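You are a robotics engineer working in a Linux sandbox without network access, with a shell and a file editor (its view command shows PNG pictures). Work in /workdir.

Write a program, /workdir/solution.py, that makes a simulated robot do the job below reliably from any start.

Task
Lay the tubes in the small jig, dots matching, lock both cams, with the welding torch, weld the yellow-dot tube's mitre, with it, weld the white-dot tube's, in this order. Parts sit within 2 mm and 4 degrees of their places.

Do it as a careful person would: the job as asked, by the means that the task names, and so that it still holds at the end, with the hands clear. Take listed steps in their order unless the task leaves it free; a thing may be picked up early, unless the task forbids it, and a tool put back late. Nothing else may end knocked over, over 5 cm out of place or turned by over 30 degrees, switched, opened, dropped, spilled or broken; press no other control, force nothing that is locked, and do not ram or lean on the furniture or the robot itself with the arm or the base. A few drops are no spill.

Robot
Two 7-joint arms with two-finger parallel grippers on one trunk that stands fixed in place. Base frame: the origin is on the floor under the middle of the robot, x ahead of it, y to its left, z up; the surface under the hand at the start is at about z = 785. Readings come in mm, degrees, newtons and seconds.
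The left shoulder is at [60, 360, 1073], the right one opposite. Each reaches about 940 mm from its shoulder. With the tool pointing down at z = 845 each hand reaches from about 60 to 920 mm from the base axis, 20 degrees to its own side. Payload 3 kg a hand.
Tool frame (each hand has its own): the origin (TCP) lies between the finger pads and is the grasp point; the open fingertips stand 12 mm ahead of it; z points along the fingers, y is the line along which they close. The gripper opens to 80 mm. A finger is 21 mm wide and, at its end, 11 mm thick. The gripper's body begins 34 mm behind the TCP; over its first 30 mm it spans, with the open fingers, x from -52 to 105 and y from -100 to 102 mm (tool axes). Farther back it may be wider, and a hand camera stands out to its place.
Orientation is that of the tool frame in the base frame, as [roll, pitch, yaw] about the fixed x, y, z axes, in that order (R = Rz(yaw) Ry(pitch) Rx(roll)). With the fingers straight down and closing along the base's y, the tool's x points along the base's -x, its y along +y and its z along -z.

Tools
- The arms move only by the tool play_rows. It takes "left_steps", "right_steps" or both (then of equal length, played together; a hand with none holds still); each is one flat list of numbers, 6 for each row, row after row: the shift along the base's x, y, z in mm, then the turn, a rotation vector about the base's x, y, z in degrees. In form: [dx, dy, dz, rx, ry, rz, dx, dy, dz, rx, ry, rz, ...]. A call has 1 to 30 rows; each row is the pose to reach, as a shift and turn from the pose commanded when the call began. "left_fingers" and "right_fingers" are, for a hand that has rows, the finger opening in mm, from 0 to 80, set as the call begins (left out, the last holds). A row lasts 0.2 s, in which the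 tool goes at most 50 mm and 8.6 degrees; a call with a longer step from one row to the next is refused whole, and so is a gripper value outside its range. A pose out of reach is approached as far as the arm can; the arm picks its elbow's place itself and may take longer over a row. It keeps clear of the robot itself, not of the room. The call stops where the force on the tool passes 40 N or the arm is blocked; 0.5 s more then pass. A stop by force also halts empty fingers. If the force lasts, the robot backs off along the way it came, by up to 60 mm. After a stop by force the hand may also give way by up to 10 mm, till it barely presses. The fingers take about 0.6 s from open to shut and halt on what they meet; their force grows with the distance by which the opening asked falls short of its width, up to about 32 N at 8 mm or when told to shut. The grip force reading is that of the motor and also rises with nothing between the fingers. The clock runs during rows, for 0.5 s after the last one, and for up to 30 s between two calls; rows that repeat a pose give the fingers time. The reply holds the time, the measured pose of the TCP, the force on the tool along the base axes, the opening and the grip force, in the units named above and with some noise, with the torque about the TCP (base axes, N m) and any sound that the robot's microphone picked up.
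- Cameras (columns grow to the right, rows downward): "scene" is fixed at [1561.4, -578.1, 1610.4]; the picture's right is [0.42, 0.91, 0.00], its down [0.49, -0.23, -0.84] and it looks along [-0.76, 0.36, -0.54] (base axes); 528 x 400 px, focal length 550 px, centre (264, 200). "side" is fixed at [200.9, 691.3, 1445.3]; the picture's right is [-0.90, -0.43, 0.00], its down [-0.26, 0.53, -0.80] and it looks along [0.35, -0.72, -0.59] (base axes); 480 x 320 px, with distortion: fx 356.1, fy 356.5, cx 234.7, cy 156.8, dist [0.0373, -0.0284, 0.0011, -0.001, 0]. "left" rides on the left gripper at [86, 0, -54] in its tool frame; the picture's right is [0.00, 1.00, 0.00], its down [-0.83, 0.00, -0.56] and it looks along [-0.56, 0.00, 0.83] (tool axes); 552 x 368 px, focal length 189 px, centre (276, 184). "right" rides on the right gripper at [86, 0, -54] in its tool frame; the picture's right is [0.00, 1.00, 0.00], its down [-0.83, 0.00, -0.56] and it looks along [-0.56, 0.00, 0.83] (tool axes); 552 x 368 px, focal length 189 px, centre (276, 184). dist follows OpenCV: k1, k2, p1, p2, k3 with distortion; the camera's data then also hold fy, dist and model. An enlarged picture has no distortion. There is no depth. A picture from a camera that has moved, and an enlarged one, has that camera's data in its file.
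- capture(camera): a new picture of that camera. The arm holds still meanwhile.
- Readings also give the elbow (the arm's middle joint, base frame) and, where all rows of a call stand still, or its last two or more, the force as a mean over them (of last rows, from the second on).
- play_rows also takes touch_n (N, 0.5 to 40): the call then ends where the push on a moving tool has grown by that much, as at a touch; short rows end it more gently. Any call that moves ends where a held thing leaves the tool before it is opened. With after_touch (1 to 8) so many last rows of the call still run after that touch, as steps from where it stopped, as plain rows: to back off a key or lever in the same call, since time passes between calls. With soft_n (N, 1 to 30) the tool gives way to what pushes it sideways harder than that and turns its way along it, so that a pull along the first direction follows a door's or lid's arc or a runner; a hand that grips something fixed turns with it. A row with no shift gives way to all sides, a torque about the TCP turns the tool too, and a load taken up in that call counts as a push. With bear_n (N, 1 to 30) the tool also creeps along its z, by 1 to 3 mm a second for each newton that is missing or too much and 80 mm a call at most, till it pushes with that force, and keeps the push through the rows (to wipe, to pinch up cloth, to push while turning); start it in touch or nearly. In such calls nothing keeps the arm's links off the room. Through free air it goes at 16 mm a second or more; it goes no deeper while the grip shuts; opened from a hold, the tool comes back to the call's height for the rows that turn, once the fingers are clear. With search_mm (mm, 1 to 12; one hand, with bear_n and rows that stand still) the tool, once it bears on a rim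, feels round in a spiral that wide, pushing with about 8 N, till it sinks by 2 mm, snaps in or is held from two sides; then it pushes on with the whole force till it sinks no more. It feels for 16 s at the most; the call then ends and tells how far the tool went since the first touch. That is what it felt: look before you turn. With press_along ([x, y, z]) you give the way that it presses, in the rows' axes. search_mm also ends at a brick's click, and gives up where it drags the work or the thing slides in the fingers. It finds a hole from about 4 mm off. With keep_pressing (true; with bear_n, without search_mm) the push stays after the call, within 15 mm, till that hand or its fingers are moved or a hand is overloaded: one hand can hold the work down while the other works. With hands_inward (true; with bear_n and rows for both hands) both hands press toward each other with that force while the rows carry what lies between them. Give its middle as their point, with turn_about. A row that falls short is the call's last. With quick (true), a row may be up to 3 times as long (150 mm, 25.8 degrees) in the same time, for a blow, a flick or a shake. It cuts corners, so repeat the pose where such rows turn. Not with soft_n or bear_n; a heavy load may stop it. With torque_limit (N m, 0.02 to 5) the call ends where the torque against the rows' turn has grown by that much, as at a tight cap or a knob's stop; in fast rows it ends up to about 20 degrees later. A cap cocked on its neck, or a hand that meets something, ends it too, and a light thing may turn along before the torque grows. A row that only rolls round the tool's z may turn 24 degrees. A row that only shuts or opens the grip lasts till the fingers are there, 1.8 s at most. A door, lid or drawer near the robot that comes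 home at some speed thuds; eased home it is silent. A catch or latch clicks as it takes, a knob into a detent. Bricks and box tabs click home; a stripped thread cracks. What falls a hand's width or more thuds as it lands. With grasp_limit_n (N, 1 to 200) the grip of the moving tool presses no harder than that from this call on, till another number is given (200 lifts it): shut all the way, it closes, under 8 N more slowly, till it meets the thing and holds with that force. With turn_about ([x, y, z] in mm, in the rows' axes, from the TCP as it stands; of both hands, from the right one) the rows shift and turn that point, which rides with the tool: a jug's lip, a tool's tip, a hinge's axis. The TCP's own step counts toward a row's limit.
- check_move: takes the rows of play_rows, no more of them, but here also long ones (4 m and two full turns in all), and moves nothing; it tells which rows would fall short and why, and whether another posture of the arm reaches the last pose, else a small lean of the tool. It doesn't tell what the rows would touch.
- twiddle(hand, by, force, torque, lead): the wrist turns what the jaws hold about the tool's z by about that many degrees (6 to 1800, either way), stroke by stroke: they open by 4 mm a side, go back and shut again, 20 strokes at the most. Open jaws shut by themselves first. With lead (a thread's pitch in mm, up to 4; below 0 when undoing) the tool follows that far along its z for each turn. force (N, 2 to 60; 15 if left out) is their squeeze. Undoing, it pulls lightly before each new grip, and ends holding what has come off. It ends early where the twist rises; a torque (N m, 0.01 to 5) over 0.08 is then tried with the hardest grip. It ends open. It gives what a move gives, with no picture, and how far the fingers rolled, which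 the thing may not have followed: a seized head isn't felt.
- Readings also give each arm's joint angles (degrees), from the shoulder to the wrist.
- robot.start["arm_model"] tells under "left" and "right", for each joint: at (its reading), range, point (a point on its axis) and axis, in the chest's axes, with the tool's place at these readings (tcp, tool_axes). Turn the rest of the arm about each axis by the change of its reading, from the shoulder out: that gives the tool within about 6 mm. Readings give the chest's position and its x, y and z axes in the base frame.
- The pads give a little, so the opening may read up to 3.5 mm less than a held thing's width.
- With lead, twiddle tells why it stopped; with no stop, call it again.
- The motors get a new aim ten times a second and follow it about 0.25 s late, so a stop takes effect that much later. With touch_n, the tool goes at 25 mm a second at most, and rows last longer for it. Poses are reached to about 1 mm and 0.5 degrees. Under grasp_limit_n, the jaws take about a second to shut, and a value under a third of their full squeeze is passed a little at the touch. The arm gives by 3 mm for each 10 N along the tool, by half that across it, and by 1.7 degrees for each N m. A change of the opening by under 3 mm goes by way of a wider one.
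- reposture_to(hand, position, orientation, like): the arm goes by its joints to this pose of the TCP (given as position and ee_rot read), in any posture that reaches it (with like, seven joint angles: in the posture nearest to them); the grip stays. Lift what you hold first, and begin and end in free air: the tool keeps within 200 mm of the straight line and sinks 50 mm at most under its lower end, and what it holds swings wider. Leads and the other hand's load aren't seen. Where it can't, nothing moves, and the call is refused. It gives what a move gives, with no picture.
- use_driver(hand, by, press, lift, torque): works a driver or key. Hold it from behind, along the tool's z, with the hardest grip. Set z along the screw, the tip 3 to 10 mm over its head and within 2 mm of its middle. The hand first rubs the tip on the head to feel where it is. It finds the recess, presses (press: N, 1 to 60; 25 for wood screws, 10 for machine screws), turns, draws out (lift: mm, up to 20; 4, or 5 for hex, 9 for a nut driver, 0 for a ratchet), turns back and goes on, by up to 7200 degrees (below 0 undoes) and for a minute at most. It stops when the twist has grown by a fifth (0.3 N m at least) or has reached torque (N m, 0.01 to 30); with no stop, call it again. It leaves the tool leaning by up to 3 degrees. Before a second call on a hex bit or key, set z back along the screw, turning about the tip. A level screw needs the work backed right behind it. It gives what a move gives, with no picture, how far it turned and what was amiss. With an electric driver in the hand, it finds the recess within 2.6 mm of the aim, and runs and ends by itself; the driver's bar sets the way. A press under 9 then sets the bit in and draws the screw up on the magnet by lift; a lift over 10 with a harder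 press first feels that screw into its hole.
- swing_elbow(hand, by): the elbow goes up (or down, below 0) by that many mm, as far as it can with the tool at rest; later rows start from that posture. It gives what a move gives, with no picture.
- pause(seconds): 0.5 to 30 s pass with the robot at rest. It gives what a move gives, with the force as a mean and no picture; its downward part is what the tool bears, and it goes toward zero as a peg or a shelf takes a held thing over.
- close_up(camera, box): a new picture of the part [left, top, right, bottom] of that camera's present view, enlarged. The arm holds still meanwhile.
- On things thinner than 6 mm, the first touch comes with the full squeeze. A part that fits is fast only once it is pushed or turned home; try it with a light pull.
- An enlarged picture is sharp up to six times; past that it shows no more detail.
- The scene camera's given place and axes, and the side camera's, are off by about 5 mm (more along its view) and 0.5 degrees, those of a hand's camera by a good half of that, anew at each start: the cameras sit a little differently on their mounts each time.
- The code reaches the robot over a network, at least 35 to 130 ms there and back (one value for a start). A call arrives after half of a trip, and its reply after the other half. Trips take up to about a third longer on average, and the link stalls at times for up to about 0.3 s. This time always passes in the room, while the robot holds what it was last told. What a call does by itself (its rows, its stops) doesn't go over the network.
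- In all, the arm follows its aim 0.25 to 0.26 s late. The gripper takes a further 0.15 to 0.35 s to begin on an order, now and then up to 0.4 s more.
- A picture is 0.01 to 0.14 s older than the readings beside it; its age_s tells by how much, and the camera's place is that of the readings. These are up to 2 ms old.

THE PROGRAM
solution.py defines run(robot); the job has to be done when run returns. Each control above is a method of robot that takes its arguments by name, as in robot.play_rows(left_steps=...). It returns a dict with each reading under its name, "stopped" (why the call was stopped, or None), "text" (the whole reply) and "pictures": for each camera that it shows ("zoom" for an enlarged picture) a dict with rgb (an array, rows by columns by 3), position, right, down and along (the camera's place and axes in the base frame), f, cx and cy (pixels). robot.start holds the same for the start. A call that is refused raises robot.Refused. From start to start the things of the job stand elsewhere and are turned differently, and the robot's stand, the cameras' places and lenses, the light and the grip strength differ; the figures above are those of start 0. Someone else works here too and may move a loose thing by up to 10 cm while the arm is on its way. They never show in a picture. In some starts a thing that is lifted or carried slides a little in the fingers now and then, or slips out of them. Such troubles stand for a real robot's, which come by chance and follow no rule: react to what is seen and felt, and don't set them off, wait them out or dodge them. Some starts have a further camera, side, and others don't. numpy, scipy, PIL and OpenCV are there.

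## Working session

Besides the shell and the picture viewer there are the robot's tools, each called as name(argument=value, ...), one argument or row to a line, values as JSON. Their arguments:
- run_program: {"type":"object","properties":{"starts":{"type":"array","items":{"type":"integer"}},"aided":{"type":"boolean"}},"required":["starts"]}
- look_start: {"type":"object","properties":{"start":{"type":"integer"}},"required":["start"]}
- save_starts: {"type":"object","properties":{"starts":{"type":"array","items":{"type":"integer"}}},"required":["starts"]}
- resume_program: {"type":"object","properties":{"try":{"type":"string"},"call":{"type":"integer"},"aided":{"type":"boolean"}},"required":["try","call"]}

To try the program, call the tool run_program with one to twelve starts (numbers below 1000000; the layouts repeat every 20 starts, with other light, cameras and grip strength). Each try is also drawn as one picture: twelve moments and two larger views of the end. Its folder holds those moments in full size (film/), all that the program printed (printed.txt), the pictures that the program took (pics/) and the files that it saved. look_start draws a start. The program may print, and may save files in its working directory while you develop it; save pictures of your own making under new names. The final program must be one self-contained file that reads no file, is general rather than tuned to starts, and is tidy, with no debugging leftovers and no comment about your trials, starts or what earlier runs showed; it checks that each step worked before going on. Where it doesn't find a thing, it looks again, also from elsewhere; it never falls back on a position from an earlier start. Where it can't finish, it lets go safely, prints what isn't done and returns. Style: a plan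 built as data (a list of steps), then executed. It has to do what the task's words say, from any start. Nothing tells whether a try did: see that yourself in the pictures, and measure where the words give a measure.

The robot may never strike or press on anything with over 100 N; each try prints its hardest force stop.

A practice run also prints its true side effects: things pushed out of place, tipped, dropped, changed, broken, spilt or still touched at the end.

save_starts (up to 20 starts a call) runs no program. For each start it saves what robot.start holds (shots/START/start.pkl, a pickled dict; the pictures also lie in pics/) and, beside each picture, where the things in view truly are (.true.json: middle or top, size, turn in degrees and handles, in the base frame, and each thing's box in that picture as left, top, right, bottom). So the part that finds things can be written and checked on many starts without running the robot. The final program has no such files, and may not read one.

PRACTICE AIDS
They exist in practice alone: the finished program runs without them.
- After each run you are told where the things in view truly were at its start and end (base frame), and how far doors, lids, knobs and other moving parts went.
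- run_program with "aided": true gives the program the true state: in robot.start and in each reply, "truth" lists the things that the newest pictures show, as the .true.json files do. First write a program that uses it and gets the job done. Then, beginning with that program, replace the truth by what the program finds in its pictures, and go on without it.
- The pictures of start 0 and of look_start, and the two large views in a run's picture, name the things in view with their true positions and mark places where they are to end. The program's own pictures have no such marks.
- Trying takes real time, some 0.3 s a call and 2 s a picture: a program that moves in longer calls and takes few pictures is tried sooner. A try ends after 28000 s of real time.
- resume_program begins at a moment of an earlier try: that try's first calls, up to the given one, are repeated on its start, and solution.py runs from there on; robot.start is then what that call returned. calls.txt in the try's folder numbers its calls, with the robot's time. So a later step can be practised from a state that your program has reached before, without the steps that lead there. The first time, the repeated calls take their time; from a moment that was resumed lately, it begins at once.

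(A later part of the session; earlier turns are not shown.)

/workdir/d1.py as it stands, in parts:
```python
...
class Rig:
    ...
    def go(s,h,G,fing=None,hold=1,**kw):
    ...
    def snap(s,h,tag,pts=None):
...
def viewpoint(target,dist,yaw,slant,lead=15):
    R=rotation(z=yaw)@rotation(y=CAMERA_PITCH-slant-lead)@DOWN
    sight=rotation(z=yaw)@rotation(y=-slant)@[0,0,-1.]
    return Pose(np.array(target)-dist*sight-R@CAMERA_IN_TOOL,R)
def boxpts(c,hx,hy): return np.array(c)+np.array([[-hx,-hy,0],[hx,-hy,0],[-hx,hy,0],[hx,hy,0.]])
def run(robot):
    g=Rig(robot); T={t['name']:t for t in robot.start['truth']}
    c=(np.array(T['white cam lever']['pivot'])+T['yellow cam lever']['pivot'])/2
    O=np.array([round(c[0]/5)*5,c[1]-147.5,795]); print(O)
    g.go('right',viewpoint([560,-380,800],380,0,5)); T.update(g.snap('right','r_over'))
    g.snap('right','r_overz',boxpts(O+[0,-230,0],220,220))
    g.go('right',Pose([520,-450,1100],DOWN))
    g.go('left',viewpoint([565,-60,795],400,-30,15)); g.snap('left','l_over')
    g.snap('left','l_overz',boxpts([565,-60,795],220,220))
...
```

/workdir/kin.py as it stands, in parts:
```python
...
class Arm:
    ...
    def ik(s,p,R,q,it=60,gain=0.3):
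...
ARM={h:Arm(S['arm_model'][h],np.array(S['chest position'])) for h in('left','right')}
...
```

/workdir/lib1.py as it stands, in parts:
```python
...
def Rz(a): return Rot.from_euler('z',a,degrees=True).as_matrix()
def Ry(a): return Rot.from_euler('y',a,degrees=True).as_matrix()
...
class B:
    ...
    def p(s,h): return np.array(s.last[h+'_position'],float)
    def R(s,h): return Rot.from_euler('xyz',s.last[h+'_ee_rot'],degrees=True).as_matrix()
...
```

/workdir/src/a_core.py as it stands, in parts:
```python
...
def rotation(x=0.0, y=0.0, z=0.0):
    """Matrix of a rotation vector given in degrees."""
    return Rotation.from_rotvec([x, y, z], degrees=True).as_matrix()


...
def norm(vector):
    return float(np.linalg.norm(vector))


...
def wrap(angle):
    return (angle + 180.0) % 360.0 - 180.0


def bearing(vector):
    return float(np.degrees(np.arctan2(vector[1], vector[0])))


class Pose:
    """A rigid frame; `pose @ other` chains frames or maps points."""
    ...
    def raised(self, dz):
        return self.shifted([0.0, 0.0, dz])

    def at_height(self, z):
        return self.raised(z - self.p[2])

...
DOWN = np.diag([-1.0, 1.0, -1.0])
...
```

run_program(
  starts=[3,4],
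  aided=true,
)

```text
start 3: the program ran to its end; ended at 63 s after 52 calls; force stops 0; side effects: none; picture: runs/020_start3/film.png
truly, at the start (base frame, mm): mitred bar middle [680.0, 133.0, 797.0], turned -114.0 degrees; yellow-dot tube middle [576.0, 53.0, 797.0], turned -177.0 degrees; white-dot tube middle [631.0, 307.0, 797.0], turned -77.0 degrees; welding torch middle [641.0, -416.0, 801.0], turned -4.0 degrees; torch trigger middle [652.0, -396.0, 802.0], turned to -0.0 degrees (shut 0.0, open 8.0); yellow cam lever middle [610.0, -40.0, 811.0], turned to 90.0 degrees (shut 0.0, open 90.0); white cam lever middle [720.0, -40.0, 811.0], turned to 90.0 degrees (shut 0.0, open 90.0); angle bracket middle [837.0, -150.0, 804.0], turned -90.0 degrees; fillet base plate middle [820.0, -150.0, 787.0], turned -90.0 degrees; channel offcut middle [860.0, -21.0, 810.0], turned -90.0 degrees; gas nozzle middle [519.0, -531.0, 800.0], turned -4.0 degrees; near frame rail middle [996.0, -108.0, 869.0], turned -90.0 degrees; near clamp arm middle [1019.0, -381.0, 900.0], turned to 1.3 degrees (shut 0.0, open 85.0)
truly, at the end (base frame, mm): mitred bar middle [680.0, 133.0, 797.0], turned -114.0 degrees; yellow-dot tube middle [576.0, 53.0, 797.0], turned -177.0 degrees; white-dot tube middle [631.0, 307.0, 797.0], turned -77.0 degrees; welding torch middle [641.0, -416.0, 801.0], turned -4.0 degrees; torch trigger middle [652.0, -396.0, 802.0], turned to -0.0 degrees (shut 0.0, open 8.0); gas nozzle middle [519.0, -531.0, 800.0], turned -4.0 degrees; fillet base plate middle [820.0, -150.0, 787.0], turned -90.0 degrees; angle bracket middle [837.0, -150.0, 804.0], turned -90.0 degrees; white cam lever middle [720.0, -40.0, 811.0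], turned to 90.0 degrees (shut 0.0, open 90.0); yellow cam lever middle [610.0, -40.0, 811.0], turned to 90.0 degrees (shut 0.0, open 90.0); torch cable middle [987.0, -477.0, 858.0]; near clamp arm middle [1019.0, -381.0, 900.0], turned to 1.3 degrees (shut 0.0, open 85.0); channel offcut middle [860.0, -21.0, 810.0], turned -90.0 degrees; near clamp handle middle [1051.0, -381.0, 950.0], turned to -0.0 degrees (shut 0.0, open 60.0); first ram pusher middle [1002.0, -566.0, 877.0], slid to 21.7 (shut 0.0, open 25.0); near frame rail middle [996.0, -108.0, 869.0], turned -90.0 degrees
truly, parts that move: torch trigger turns from 0 (shut) to 8 (open) degrees: -0 at the start, -0 to -0 on the way, -0 at the end; yellow cam lever turns from 0 (shut) to 90 (open) degrees: 90 at the start, 90 to 90 on the way, 90 at the end; white cam lever turns from 0 (shut) to 90 (open) degrees: 90 at the start, 90 to 90 on the way, 90 at the end; near clamp arm turns from 0 (shut) to 85 (open) degrees: 1.3 at the start, 1.3 to 1.3 on the way, 1.3 at the end; near clamp handle turns from 0 (shut) to 60 (open) degrees: -0 at the start, -0 to -0 on the way, -0 at the end; first ram pusher slides from 0 (shut) to 25 (open) mm: 21.7 at the start, 21.7 to 21.7 on the way, 21.7 at the end
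hort by 24.0 mm and 8.0 degrees; no clear posture reaches the last pose from here; it does with the tool turned by [-17.0, -25.0, 0.0] degrees about the base axes)', 'left hand would fall short': 'row 5 (row 5: joint 7 at its end (1 is at the shoulder); short by 24.0 mm and 8.0 degrees; no clear posture reaches the last pose from here; it does with the tool turned by [-17.0, -25.0, 0.0] degrees about the base axes)'}
110 {'stopped': None, 'text': 'left hand would fall short: row 4 (row 4: the arm is stretched; short by 24.0 mm and 7.0 degrees; no clear posture reaches the last pose from here; it does with the tool turned by [-13.0, -27.0, 0.0] degrees about the base axes)', 'left hand would fall short': 'row 4 (row 4: the arm is stretched; short by 24.0 mm and 7.0 degrees; no clear posture reaches the last pose from here; it does with the tool turned by [-13.0, -27.0, 0.0] degrees about the base axes)'}
130 {'stopped': None, 'text': 'left hand would fall short: row 3 (row 3: the arm is stretched; short by 25.0 mm and 5.0 degrees; no clear posture reaches the last pose from here; it does with the tool turned by [-3.0, -30.0, 0.0] degrees about the base axes)', 'left hand would fall short': 'row 3 (row 3: the arm is stretched; short by 25.0 mm and 5.0 degrees; no clear posture reaches the last pose from here; it does with the tool turned by [-3.0, -30.0, 0.0] degrees about the base axes)'}
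150 {'stopped': None, 'text': 'left hand would fall short: row 3 (row 3: the arm is stretched; short by 21.0 mm and 3.0 degrees; no clear posture reaches the last pose from here; it does with the tool turned by [-15.0, -26.0, 0.0] degrees about the base axes)', 'left hand would fall short': 'row 3 (row 3: the arm is stretched; short by 21.0 mm and 3.0 degrees; no clear posture reaches the last pose from here; it does with the tool turned by [-15.0, -26.0, 0.0] degrees about the base axes)'}
left miss [2.3 0.2] [-14.3, 18.0, 19.3, 122.1, -8.9, 41.3, -66.4]
left miss [0.7 0.2] [-12.5, 25.6, 16.7, 122.5, -13.0, 33.7, -63.3]
left miss [2.5 0.3] [-14.5, 18.2, 19.1, 122.1, -8.9, 41.1, -66.3]
left miss [0.7 0.4] [-22.3, -23.0, 15.8, 140.3, 6.5, 62.3, -11.0]
right miss [4.7 0.3] [11.5, 28.9, 8.4, 96.2, -3.5, 58.7, 20.9]
right miss [4.8 0.5] [-9.7, 28.0, 32.7, 108.2, -18.8, 49.5, -117.7]
right miss [2.4 0.4] [-10.8, 24.3, 28.0, 113.3, 5.9, 38.7, -69.8]
right miss [2.1 0.3] [-3.5, 25.0, 8.1, 95.3, -14.9, 76.0, -30.3]
right miss [2.  0.3] [-8.9, 27.2, 10.7, 112.4, -7.4, 41.0, -34.6]

start 4: the program ran to its end; ended at 57 s after 52 calls; force stops 0; side effects: none; picture: runs/020_start4/film.png
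truly, at the start (base frame, mm): mitred bar middle [610.0, 421.0, 797.0], turned -41.0 degrees; yellow-dot tube middle [625.0, 266.0, 797.0], turned 2.0 degrees; white-dot tube middle [672.0, 313.0, 797.0], turned -2.0 degrees; welding torch middle [644.0, -360.0, 801.0], turned -6.0 degrees; yellow cam lever middle [610.0, 60.0, 811.0], turned to 90.0 degrees (shut 0.0, open 90.0); butt joint plate middle [814.0, 390.0, 787.0], turned -90.0 degrees; white cam lever middle [720.0, 60.0, 811.0], turned to 90.0 degrees (shut 0.0, open 90.0)
truly, at the end (base frame, mm): mitred bar middle [570.0, 369.0, 797.0], turned -41.0 degrees; yellow-dot tube middle [625.0, 266.0, 797.0], turned 2.0 degrees; white-dot tube middle [672.0, 313.0, 797.0], turned -2.0 degrees; welding torch middle [644.0, -360.0, 801.0], turned -6.0 degrees; torch cable middle [710.0, -282.0, 824.0]; torch trigger middle [656.0, -341.0, 801.0], turned to -0.0 degrees (shut 0.0, open 8.0); gas nozzle middle [518.0, -470.0, 800.0], turned -6.0 degrees; fillet base plate middle [820.0, -50.0, 787.0], turned -90.0 degrees; angle bracket middle [837.0, -50.0, 804.0], turned -90.0 degrees; near clamp arm middle [1019.0, -281.0, 900.0], turned to 1.3 degrees (shut 0.0, open 85.0); white cam lever middle [720.0, 60.0, 811.0], turned to 90.0 degrees (shut 0.0, open 90.0); first ram pusher middle [1002.0, -466.0, 877.0], slid to 21.7 (shut 0.0, open 25.0); yellow cam lever middle [610.0, 60.0, 811.0], turned to 90.0 degrees (shut 0.0, open 90.0); near clamp handle middle [1051.0, -281.0, 950.0], turned to -0.0 degrees (shut 0.0, open 60.0); tube offcut middle [888.0, -620.0, 800.0], turned -35.0 degrees; channel offcut middle [860.0, 79.0, 810.0], turned -90.0 degrees
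truly, parts that move: yellow cam lever turns from 0 (shut) to 90 (open) degrees: 90 at the start, 90 to 90 on the way, 90 at the end; white cam lever turns from 0 (shut) to 90 (open) degrees: 90 at the start, 90 to 90 on the way, 90 at the end; torch trigger turns from 0 (shut) to 8 (open) degrees: -0 at the start, -0 to -0 on the way, -0 at the end; near clamp arm turns from 0 (shut) to 85 (open) degrees: 1.3 at the start, 1.3 to 1.3 on the way, 1.3 at the end; near clamp handle turns from 0 (shut) to 60 (open) degrees: -0 at the start, -0 to -0 on the way, -0 at the end; first ram pusher slides from 0 (shut) to 25 (open) mm: 21.7 at the start, 21.7 to 21.7 on the way, 21.7 at the end
.1 273.0
left miss [2.6 0.2] [-16.6, 10.8, 24.9, 97.1, -3.3, 82.3, 9.0]
l_partsz1 [105.43770399   0.        ] [443.29598391 221.99535725] (368, 552, 3) 309.1 279.3 300.5
left miss [1.3 0.2] [-36.8, 16.7, 30.6, 126.1, -13.2, 40.3, -128.2]
left miss [1.8 0.2] [-33.6, 25.0, 26.2, 125.7, -20.1, 33.4, -123.6]
left miss [1.3 0.3] [-37.2, 16.7, 30.8, 126.5, -13.0, 39.6, -128.4]
left miss [1.8 0.1] [-5.0, 17.0, 14.8, 123.7, -6.9, 40.0, 16.5]
left miss [1.1 0.2] [-5.6, 24.5, 14.7, 124.1, -11.5, 32.5, 19.5]
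left miss [0.6 0.4] [-7.4, 17.0, 17.0, 123.6, -7.1, 40.4, 16.3]
90 {'stopped': None, 'text': 'every row is in reach', 'every row is in reach': ''}
100 {'stopped': None, 'text': 'every row is in reach', 'every row is in reach': ''}
110 {'stopped': None, 'text': 'left hand would fall short: row 10, 11, 12, 13 (row 10: joint 7 at its end (1 is at the shoulder); short by 3.0 mm and 44.0 degrees; another posture of the arm reaches the last pose)', 'left hand would fall short': 'row 10, 11, 12, 13 (row 10: joint 7 at its end (1 is at the shoulder); short by 3.0 mm and 44.0 degrees; another posture of the arm reaches the last pose)'}
130 {'stopped': None, 'text': 'left hand would fall short: row 10, 11, 12 (row 10: joint 7 at its end (1 is at the shoulder); short by 4.0 mm and 48.0 degrees; another posture of the arm reaches the last pose)', 'left hand would fall short': 'row 10, 11, 12 (row 10: joint 7 at its end (1 is at the shoulder); short by 4.0 mm and 48.0 degrees; another posture of the arm reaches the last pose)'}
150 {'stopped': None, 'text': 'left hand would fall short: row 10, 11 (row 10: joint 7 at its end (1 is at the shoulder); short by 4.0 mm and 52.0 degrees; another posture of the arm reaches the last pose)', 'left hand would fall short': 'row 10, 11 (row 10: joint 7 at its end (1 is at the shoulder); short by 4.0 mm and 52.0 degrees; another posture of the arm reaches the last pose)'}
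left miss [0.6 0.1] [-10.1, 22.7, 15.1, 114.7, -8.5, 43.7, 8.3]
left miss [1.3 0.1] [-8.5, 29.8, 13.1, 114.7, -11.1, 36.7, 10.1]
left miss [1.9 0.3] [-9.8, 22.9, 14.8, 114.3, -7.9, 43.8, 7.7]
left miss [2.  0.4] [-16.1, -22.7, 9.8, 140.6, 4.2, 61.9, -9.5]
right miss [2.1 0.4] [28.4, 36.4, -3.0, 83.2, 3.9, 63.9, 24.4]
right miss [2.9 0.2] [8.5, 32.9, 23.3, 97.9, -14.8, 52.9, -112.5]
right miss [0.9 0.3] [8.3, 27.2, 17.1, 106.7, 9.4, 38.4, -63.7]
right miss [1.1 0.2] [10.4, 27.1, -2.7, 91.6, -9.1, 77.9, -29.0]
right miss [4.3 0.2] [5.4, 27.9, 0.8, 109.9, -0.8, 42.3, -34.2]
```

```bash
cd /workdir; cut -c1-220 runs/020_start3/printed.txt | head -40; cat > lg.py <<'EOF'
import pickle,glob,sys,numpy as np
from PIL import Image
def load(run): return pickle.load(open(f'runs/{run}/log.pkl','rb'))
def sheet(ims,cols,sc=1,out='v/m.png'):
    ims=[Image.fromarray(np.ascontiguousarray(i)) if not isinstance(i,Image.Image) else i for i in ims]
    ims=[im.convert('RGB').resize((int(im.width*sc),int(im.height*sc)),Image.LANCZOS) for im in ims]
    w=max(i.width for i in ims);h=max(i.height for i in ims)
    M=Image.new('RGB',(w*cols,h*((len(ims)+cols-1)//cols)))
    for i,im in enumerate(ims): M.paste(im,((i%cols)*w,(i//cols)*h))
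    M.save(out)
if __name__=='__main__':
    L=load(sys.argv[1])['log']; print([e['tag'] for e in L]); sheet([e['pic']['rgb'] for e in L],4,.7)
EOF
python3 lg.py 020_start4
```

```text
[ 665.  -187.5  795. ]
right miss [2.6 0.1] [-1.7, 5.2, -0.4, 104.5, -0.5, 84.2, -2.0]
r_overz [130.7364912   66.45311484] [380.40814695 264.45246254] (368, 552, 3) 351.8 315.0 219.3
right miss [3.2 0.2] [-5.6, -14.3, -4.9, 130.0, -1.2, 64.4, -9.9]
left miss [1.4 0.2] [21.3, 18.0, 21.9, 87.7, -5.8, 79.5, 13.7]
l_overz [111.48742723   0.        ] [409.36242128 239.23904579] (368, 552, 3) 291.4 300.6 283.3
   ! 9.1 ['left hand out of reach, approached as far as the arm can: row 6 (row 6: the arm is stretched; short by 28.0 mm and 3.0 degrees)']
left miss [29.9  3.3] [35.6, 69.3, 12.4, 22.9, -9.4, 91.5, 37.2]
left miss [1.3 0.4] [26.9, 57.9, 27.0, 55.2, -23.1, 72.0, -110.6]
   ! 16.2 ['left hand out of reach, approached as far as the arm can: row 6 (row 6: the arm is stretched; short by 5.0 mm and 5.0 degrees)']
left miss [19.9 28.9] [38.6, 71.6, 15.8, 27.8, -20.0, 82.9, -71.9]
left miss [1.2 0.2] [15.7, 34.1, 23.2, 99.7, 6.0, 27.4, -41.8]
left miss [2.4 0.2] [7.9, 11.6, 14.8, 96.3, -12.6, 78.6, -54.2]
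l_partsz0 [152.8006478   0.       ] [439.48198434 247.9233936 ] (368, 552, 3) 282.0 246.9 274.1
left miss [1.8 0.3] [8.7, 12.6, 7.6, 93.7, 1.0, 82.2, 16.2]
l_partsz1 [107.76145036   0.        ] [447.17168169 222.95042051] (368, 552, 3) 307.3 274.4 298.7
left miss [1.8 0.5] [11.2, 30.8, 10.0, 100.8, -6.9, 49.1, -0.1]
left miss [2.  0.3] [11.8, 36.7, 9.1, 101.5, -7.7, 42.2, 1.1]
left miss [2.6 0.3] [11.2, 30.1, 10.0, 101.8, -6.8, 48.7, 0.0]
left miss [4.6 0.2] [-6.5, 28.6, 38.9, 113.7, -24.9, 46.0, -130.4]
left miss [3.6 0.2] [-3.2, 35.3, 34.6, 113.5, -29.9, 40.5, -127.0]
left miss [1.8 0.3] [-7.2, 28.0, 39.7, 113.8, -24.0, 46.6, -130.9]
90 {'stopped': None, 'text': 'left hand would fall short: row 10, 11, 12, 13, 14 (row 10: joint 7 at its end (1 is at the shoulder); short by 4.0 mm and 78.0 degrees; no clear posture reaches the last pose from here; it 
100 {'stopped': None, 'text': 'left hand would fall short: row 5 (row 5: joint 7 at its end (1 is at the shoulder); short by 24.0 mm and 8.0 degrees; no clear posture reaches the last pose from here; it does with the too
110 {'stopped': None, 'text': 'left hand would fall short: row 4 (row 4: the arm is stretched; short by 24.0 mm and 7.0 degrees; no clear posture reaches the last pose from here; it does with the tool turned by [-13.0, -
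130 {'stopped': None, 'text': 'left hand would fall short: row 3 (row 3: the arm is stretched; short by 25.0 mm and 5.0 degrees; no clear posture reaches the last pose from here; it does with the tool turned by [-3.0, -3
150 {'stopped': None, 'text': 'left hand would fall short: row 3 (row 3: the arm is stretched; short by 21.0 mm and 3.0 degrees; no clear posture reaches the last pose from here; it does with the tool turned by [-15.0, -
left miss [2.3 0.2] [-14.3, 18.0, 19.3, 122.1, -8.9, 41.3, -66.4]
left miss [0.7 0.2] [-12.5, 25.6, 16.7, 122.5, -13.0, 33.7, -63.3]
left miss [2.5 0.3] [-14.5, 18.2, 19.1, 122.1, -8.9, 41.1, -66.3]
left miss [0.7 0.4] [-22.3, -23.0, 15.8, 140.3, 6.5, 62.3, -11.0]
right miss [4.7 0.3] [11.5, 28.9, 8.4, 96.2, -3.5, 58.7, 20.9]
right miss [4.8 0.5] [-9.7, 28.0, 32.7, 108.2, -18.8, 49.5, -117.7]
right miss [2.4 0.4] [-10.8, 24.3, 28.0, 113.3, 5.9, 38.7, -69.8]
right miss [2.1 0.3] [-3.5, 25.0, 8.1, 95.3, -14.9, 76.0, -30.3]
right miss [2.  0.3] [-8.9, 27.2, 10.7, 112.4, -7.4, 41.0, -34.6]
['r_over', 'r_overz', 'l_over', 'l_overz', 'l_cal0', 'l_cal1', 'l_cal2', 'l_cal3', 'l_parts0', 'l_partsz0', 'l_parts1', 'l_partsz1', 'hi_m', 'lo_m', 'hi_y', 'lo_y', 'hi_w', 'lo_w', 'r_cal0', 'r_cal1', 'r_cal2', 'r_torch', 'r_torchlo']
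```

View /workdir/v/m.png

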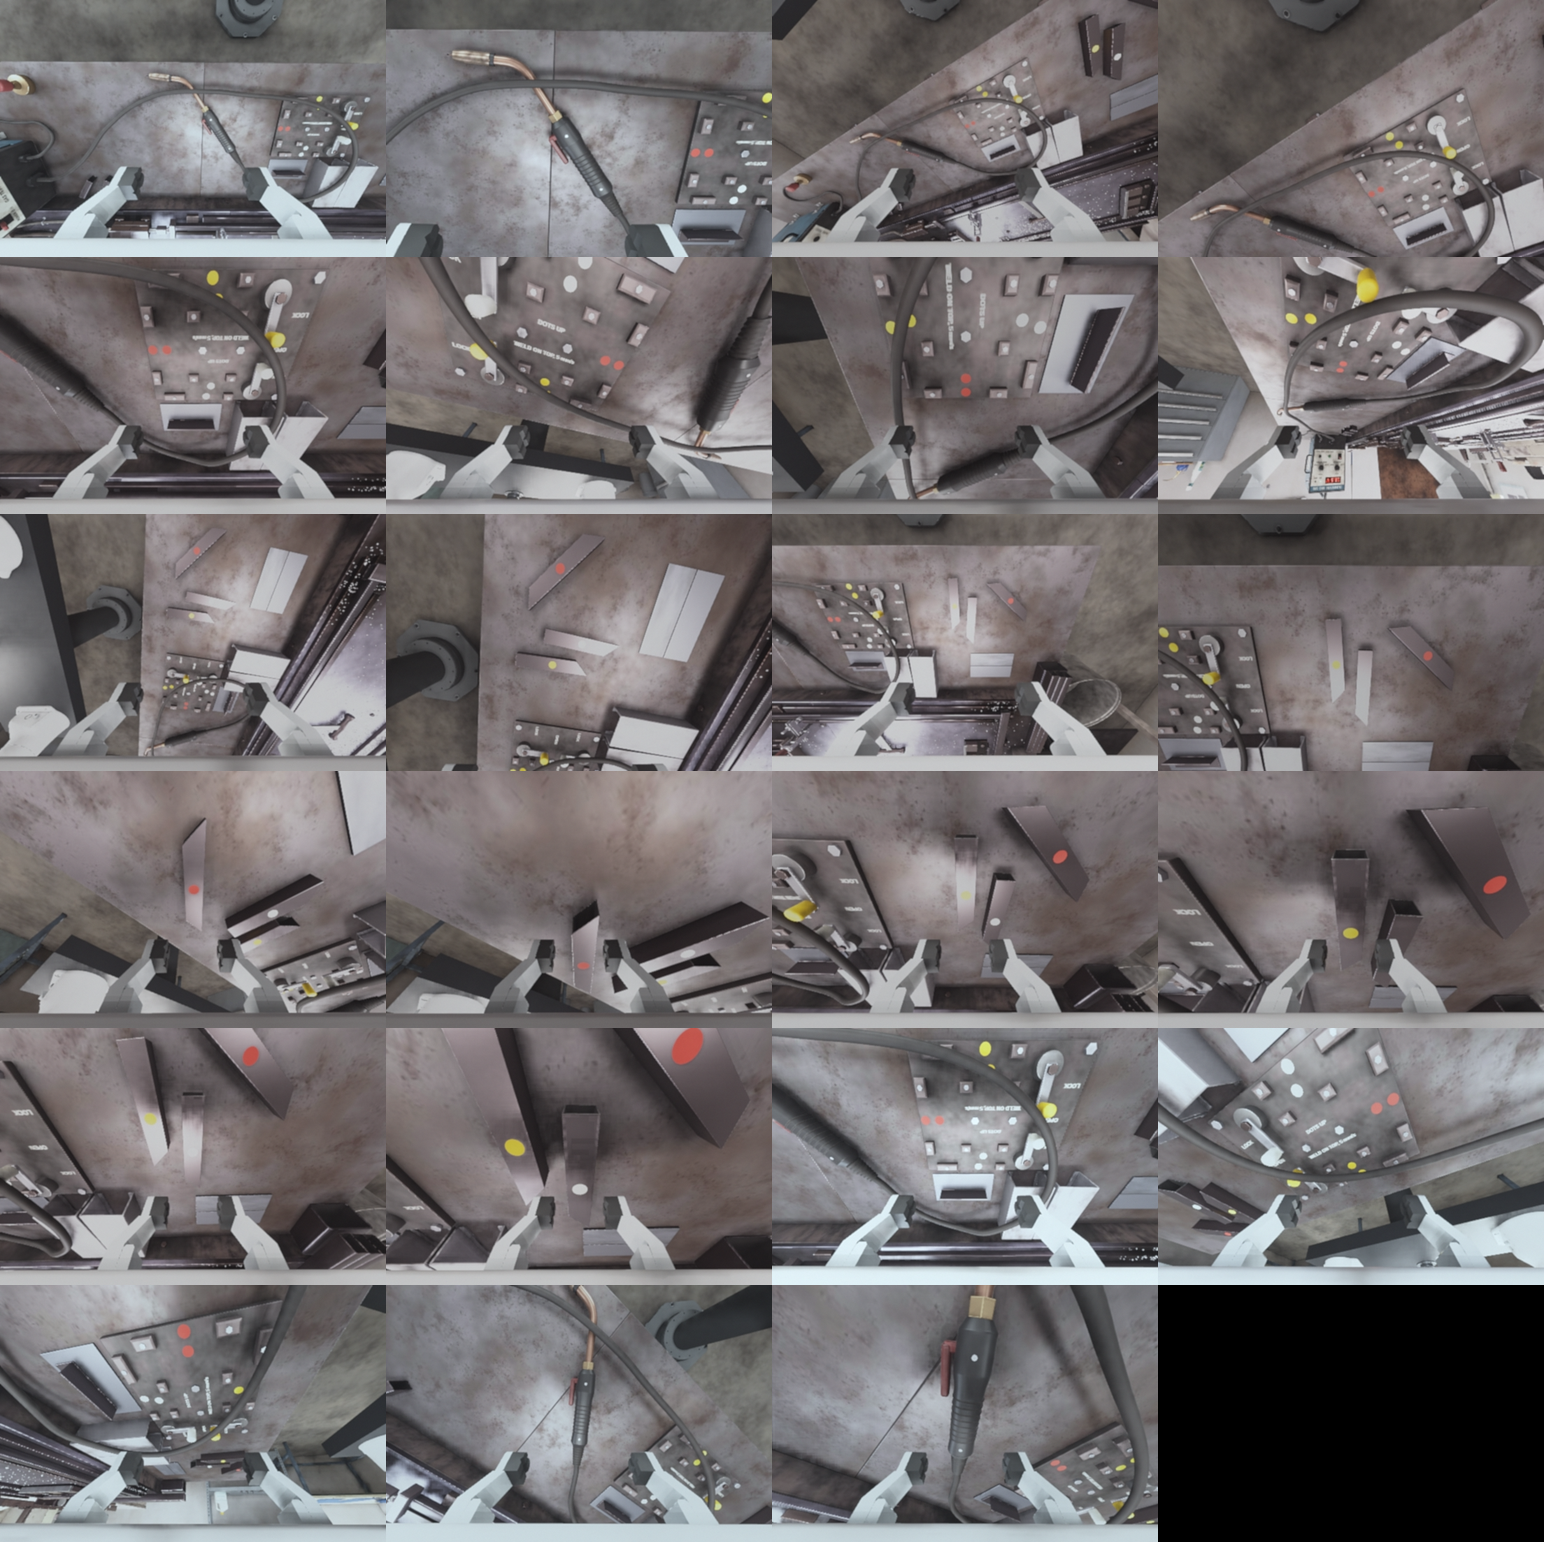

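```bash
cd /workdir; cat > t1.py <<'EOF'
from kin import *
A=ARM['left']
def reach(p,R,h='left'):
    S=np.array([60,360 if h=='left' else -360,1073.]); z=R[:,2]
    # largest outward shift still solvable
    out=(p-S)/np.linalg.norm(p-S); best=None
    az=np.degrees(np.arctan2(p[1]-S[1],p[0]-S[0]))
    for d in range(-40,61,4):
        q=np.array([-az*(1 if h=='left' else 1),60,0,50,0,70,0.]); 
        q,e=ARM[h].ik(p+out*d,R,q,it=120,gain=.05)
        if e<.7: best=(d,np.round(q))
        elif best: break
    return best
O=np.array([665,-187.5,795])
for lean in (0,8,12,15):
  for y in (65.5,80):
    for z in (24,60):
        print('white',lean,y,z,reach(O+[67.5,y,z],Rz(-90)@Ry(-lean)@DOWN))
for lean in (0,8,12,15):
    print('bar',lean,reach(O+[0,0,24],Rz(0)@Ry(-lean)@DOWN),reach(O+[0,0,24],Rz(180)@Ry(lean)@DOWN))
EOF
python3 t1.py
```

```text
white 0 65.5 24 (-24, array([ 34.,  74.,   5.,  35.,  -5.,  71., -53.]))
white 0 65.5 60 (-20, array([ 35.,  76.,   2.,  27.,  -2.,  77., -54.]))
white 0 80 24 (-16, array([ 33.,  74.,   5.,  36.,  -6.,  70., -54.]))
white 0 80 60 (-12, array([ 34.,  75.,   4.,  28.,  -4.,  77., -54.]))
white 8 65.5 24 (-8, array([ 31.,  75.,   8.,  35.,  -2.,  65., -56.]))
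white 8 65.5 60 (-4, array([ 32.,  77.,   8.,  27.,  -1.,  72., -56.]))
white 8 80 24 (0, array([ 30.,  75.,   9.,  36.,  -2.,  65., -57.]))
white 8 80 60 (4, array([ 31.,  76.,   8.,  29.,  -1.,  71., -57.]))
white 12 65.5 24 (0, array([ 30.,  77.,  10.,  33.,   0.,  63., -58.]))
white 12 65.5 60 (4, array([ 31.,  78.,  10.,  27.,   0.,  69., -58.]))
white 12 80 24 (8, array([ 29.,  77.,  10.,  33.,   0.,  63., -59.]))
white 12 80 60 (12, array([ 30.,  78.,  10.,  27.,   0.,  69., -59.]))
white 15 65.5 24 (4, array([ 29.,  76.,  12.,  36.,   2.,  60., -60.]))
white 15 65.5 60 (8, array([ 29.,  75.,  12.,  32.,   2.,  65., -59.]))
white 15 80 24 (12, array([ 28.,  76.,  12.,  36.,   2.,  61., -61.]))
white 15 80 60 (16, array([ 28.,  76.,  12.,  32.,   2.,  65., -60.]))
bar 0 (-12, array([44., 75., -5., 34.,  5., 71., 41.])) (-12, array([  37.,   75.,   14.,   34.,  -14.,   72., -135.]))
bar 8 (8, array([46., 76., -8., 35.,  2., 63., 44.])) (8, array([  40.,   76.,   10.,   35.,  -17.,   64., -132.]))
bar 12 (20, array([46., 81., -9., 27., -0., 64., 45.])) (20, array([  45.,   81.,   -3.,   27.,   -6.,   64., -133.]))
bar 15 (24, array([ 48.,  77., -11.,  35.,  -0.,  57.,  47.])) (24, array([  42.,   77.,    6.,   34.,  -19.,   58., -129.]))
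```

```bash
cd /workdir; python3 - <<'EOF'
s=open('d1.py').read()
i=s.index('def run(robot)')
s=s[:i].replace("print(","LOG(")+'''
def LOG(*a): open('log.txt','a').write(' '.join(str(x) for x in a)+'\\n')
def run(robot):
    g=Rig(robot); T={t['name']:t for t in robot.start['truth']}
    g.go('right',viewpoint([560,-260,800],400,0,10)); T.update(g.snap('right','r_over'))
    c=(np.array(T['white cam lever']['pivot'])+T['yellow cam lever']['pivot'])/2
    O=np.array([round(c[0]/5)*5,c[1]-147.5,795])
    g.snap('right','r_overz',boxpts([560,-50,795],200,260))
    g.go('left',Pose([480,430,1080],DOWN))
    az=bearing(O+[0,40,0]-[60,-360,0])
    for k,(d,yaw,sl) in enumerate([(210,0,35),(200,-50,20),(190,110,20)]):
        g.go('right',viewpoint(O+[0,40,0],d,az+yaw,sl)); g.snap('right','r_cal%d'%k)
    g.go('right',viewpoint(O+[0,-200,0],330,20,15)); T.update(g.snap('right','r_torchz',boxpts(O+[-30,-220,0],180,180)))
    for k in range(2):
        G=np.array(T['welding torch']['handles'][0])
        g.go('right',Pose(G+[6,5,110],rotation(z=41)@DOWN)@Pose([20,0,0]),fing=60); T.update(g.snap('right','r_torch'))
        if T['welding torch']['handles'][0]==list(G): break
    g.go('right',Pose(G+[6,5,50],rotation(z=41)@DOWN),fing=60); g.snap('right','r_torchlo')
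    g.go('right',Pose([520,-450,1100],DOWN))
    az=bearing(O+[0,40,0]-[60,360,0])
    for k,(d,yaw,sl) in enumerate([(200,60,22),(220,0,45),(190,-55,25),(190,-125,20)]):
        g.go('left',viewpoint(O+[-10,45,0],d,az+yaw,sl)); g.snap('left','l_cal%d'%k)
    for k,(yaw,sl) in enumerate([(-160,25),(-90,30),(35,25)]):
        C=O+[-40,380,15]
        g.go('left',viewpoint(C,370,yaw,sl)); T.update(g.snap('left','l_partsz%d'%k,boxpts(C,190,230)))
    for name in ['mitred bar','yellow-dot tube','white-dot tube']:
        for k in range(2):
            t=T[name]; yaw=t['yaw']
            if 'bar' in name: yaw=(yaw+90+135)%180-135
            if abs(wrap(yaw-bearing(np.array(t['centre'])-[60,360,0])-135))<25: yaw+=180
            P=Pose(np.r_[t['centre'][:2],809],rotation(z=yaw)@DOWN)@Pose([0 if 'bar' in name else 8,0,0])
            g.go('left',P.at_height(900)@Pose([25,0,0]),fing=38); T.update(g.snap('left','hi_'+name[0]))
            if T[name]['centre']==t['centre']: break
        g.go('left',P.raised(32)); T.update(g.snap('left','lo_'+name[0]))
        g.go('left',P.at_height(900))
    pickle.dump(dict(O=O,log=g.log),open('log.pkl','wb'))
'''
open('d1.py','w').write(s)
EOF
cat src/a_core.py d1.py > solution.py
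```

```text
(no output)
```

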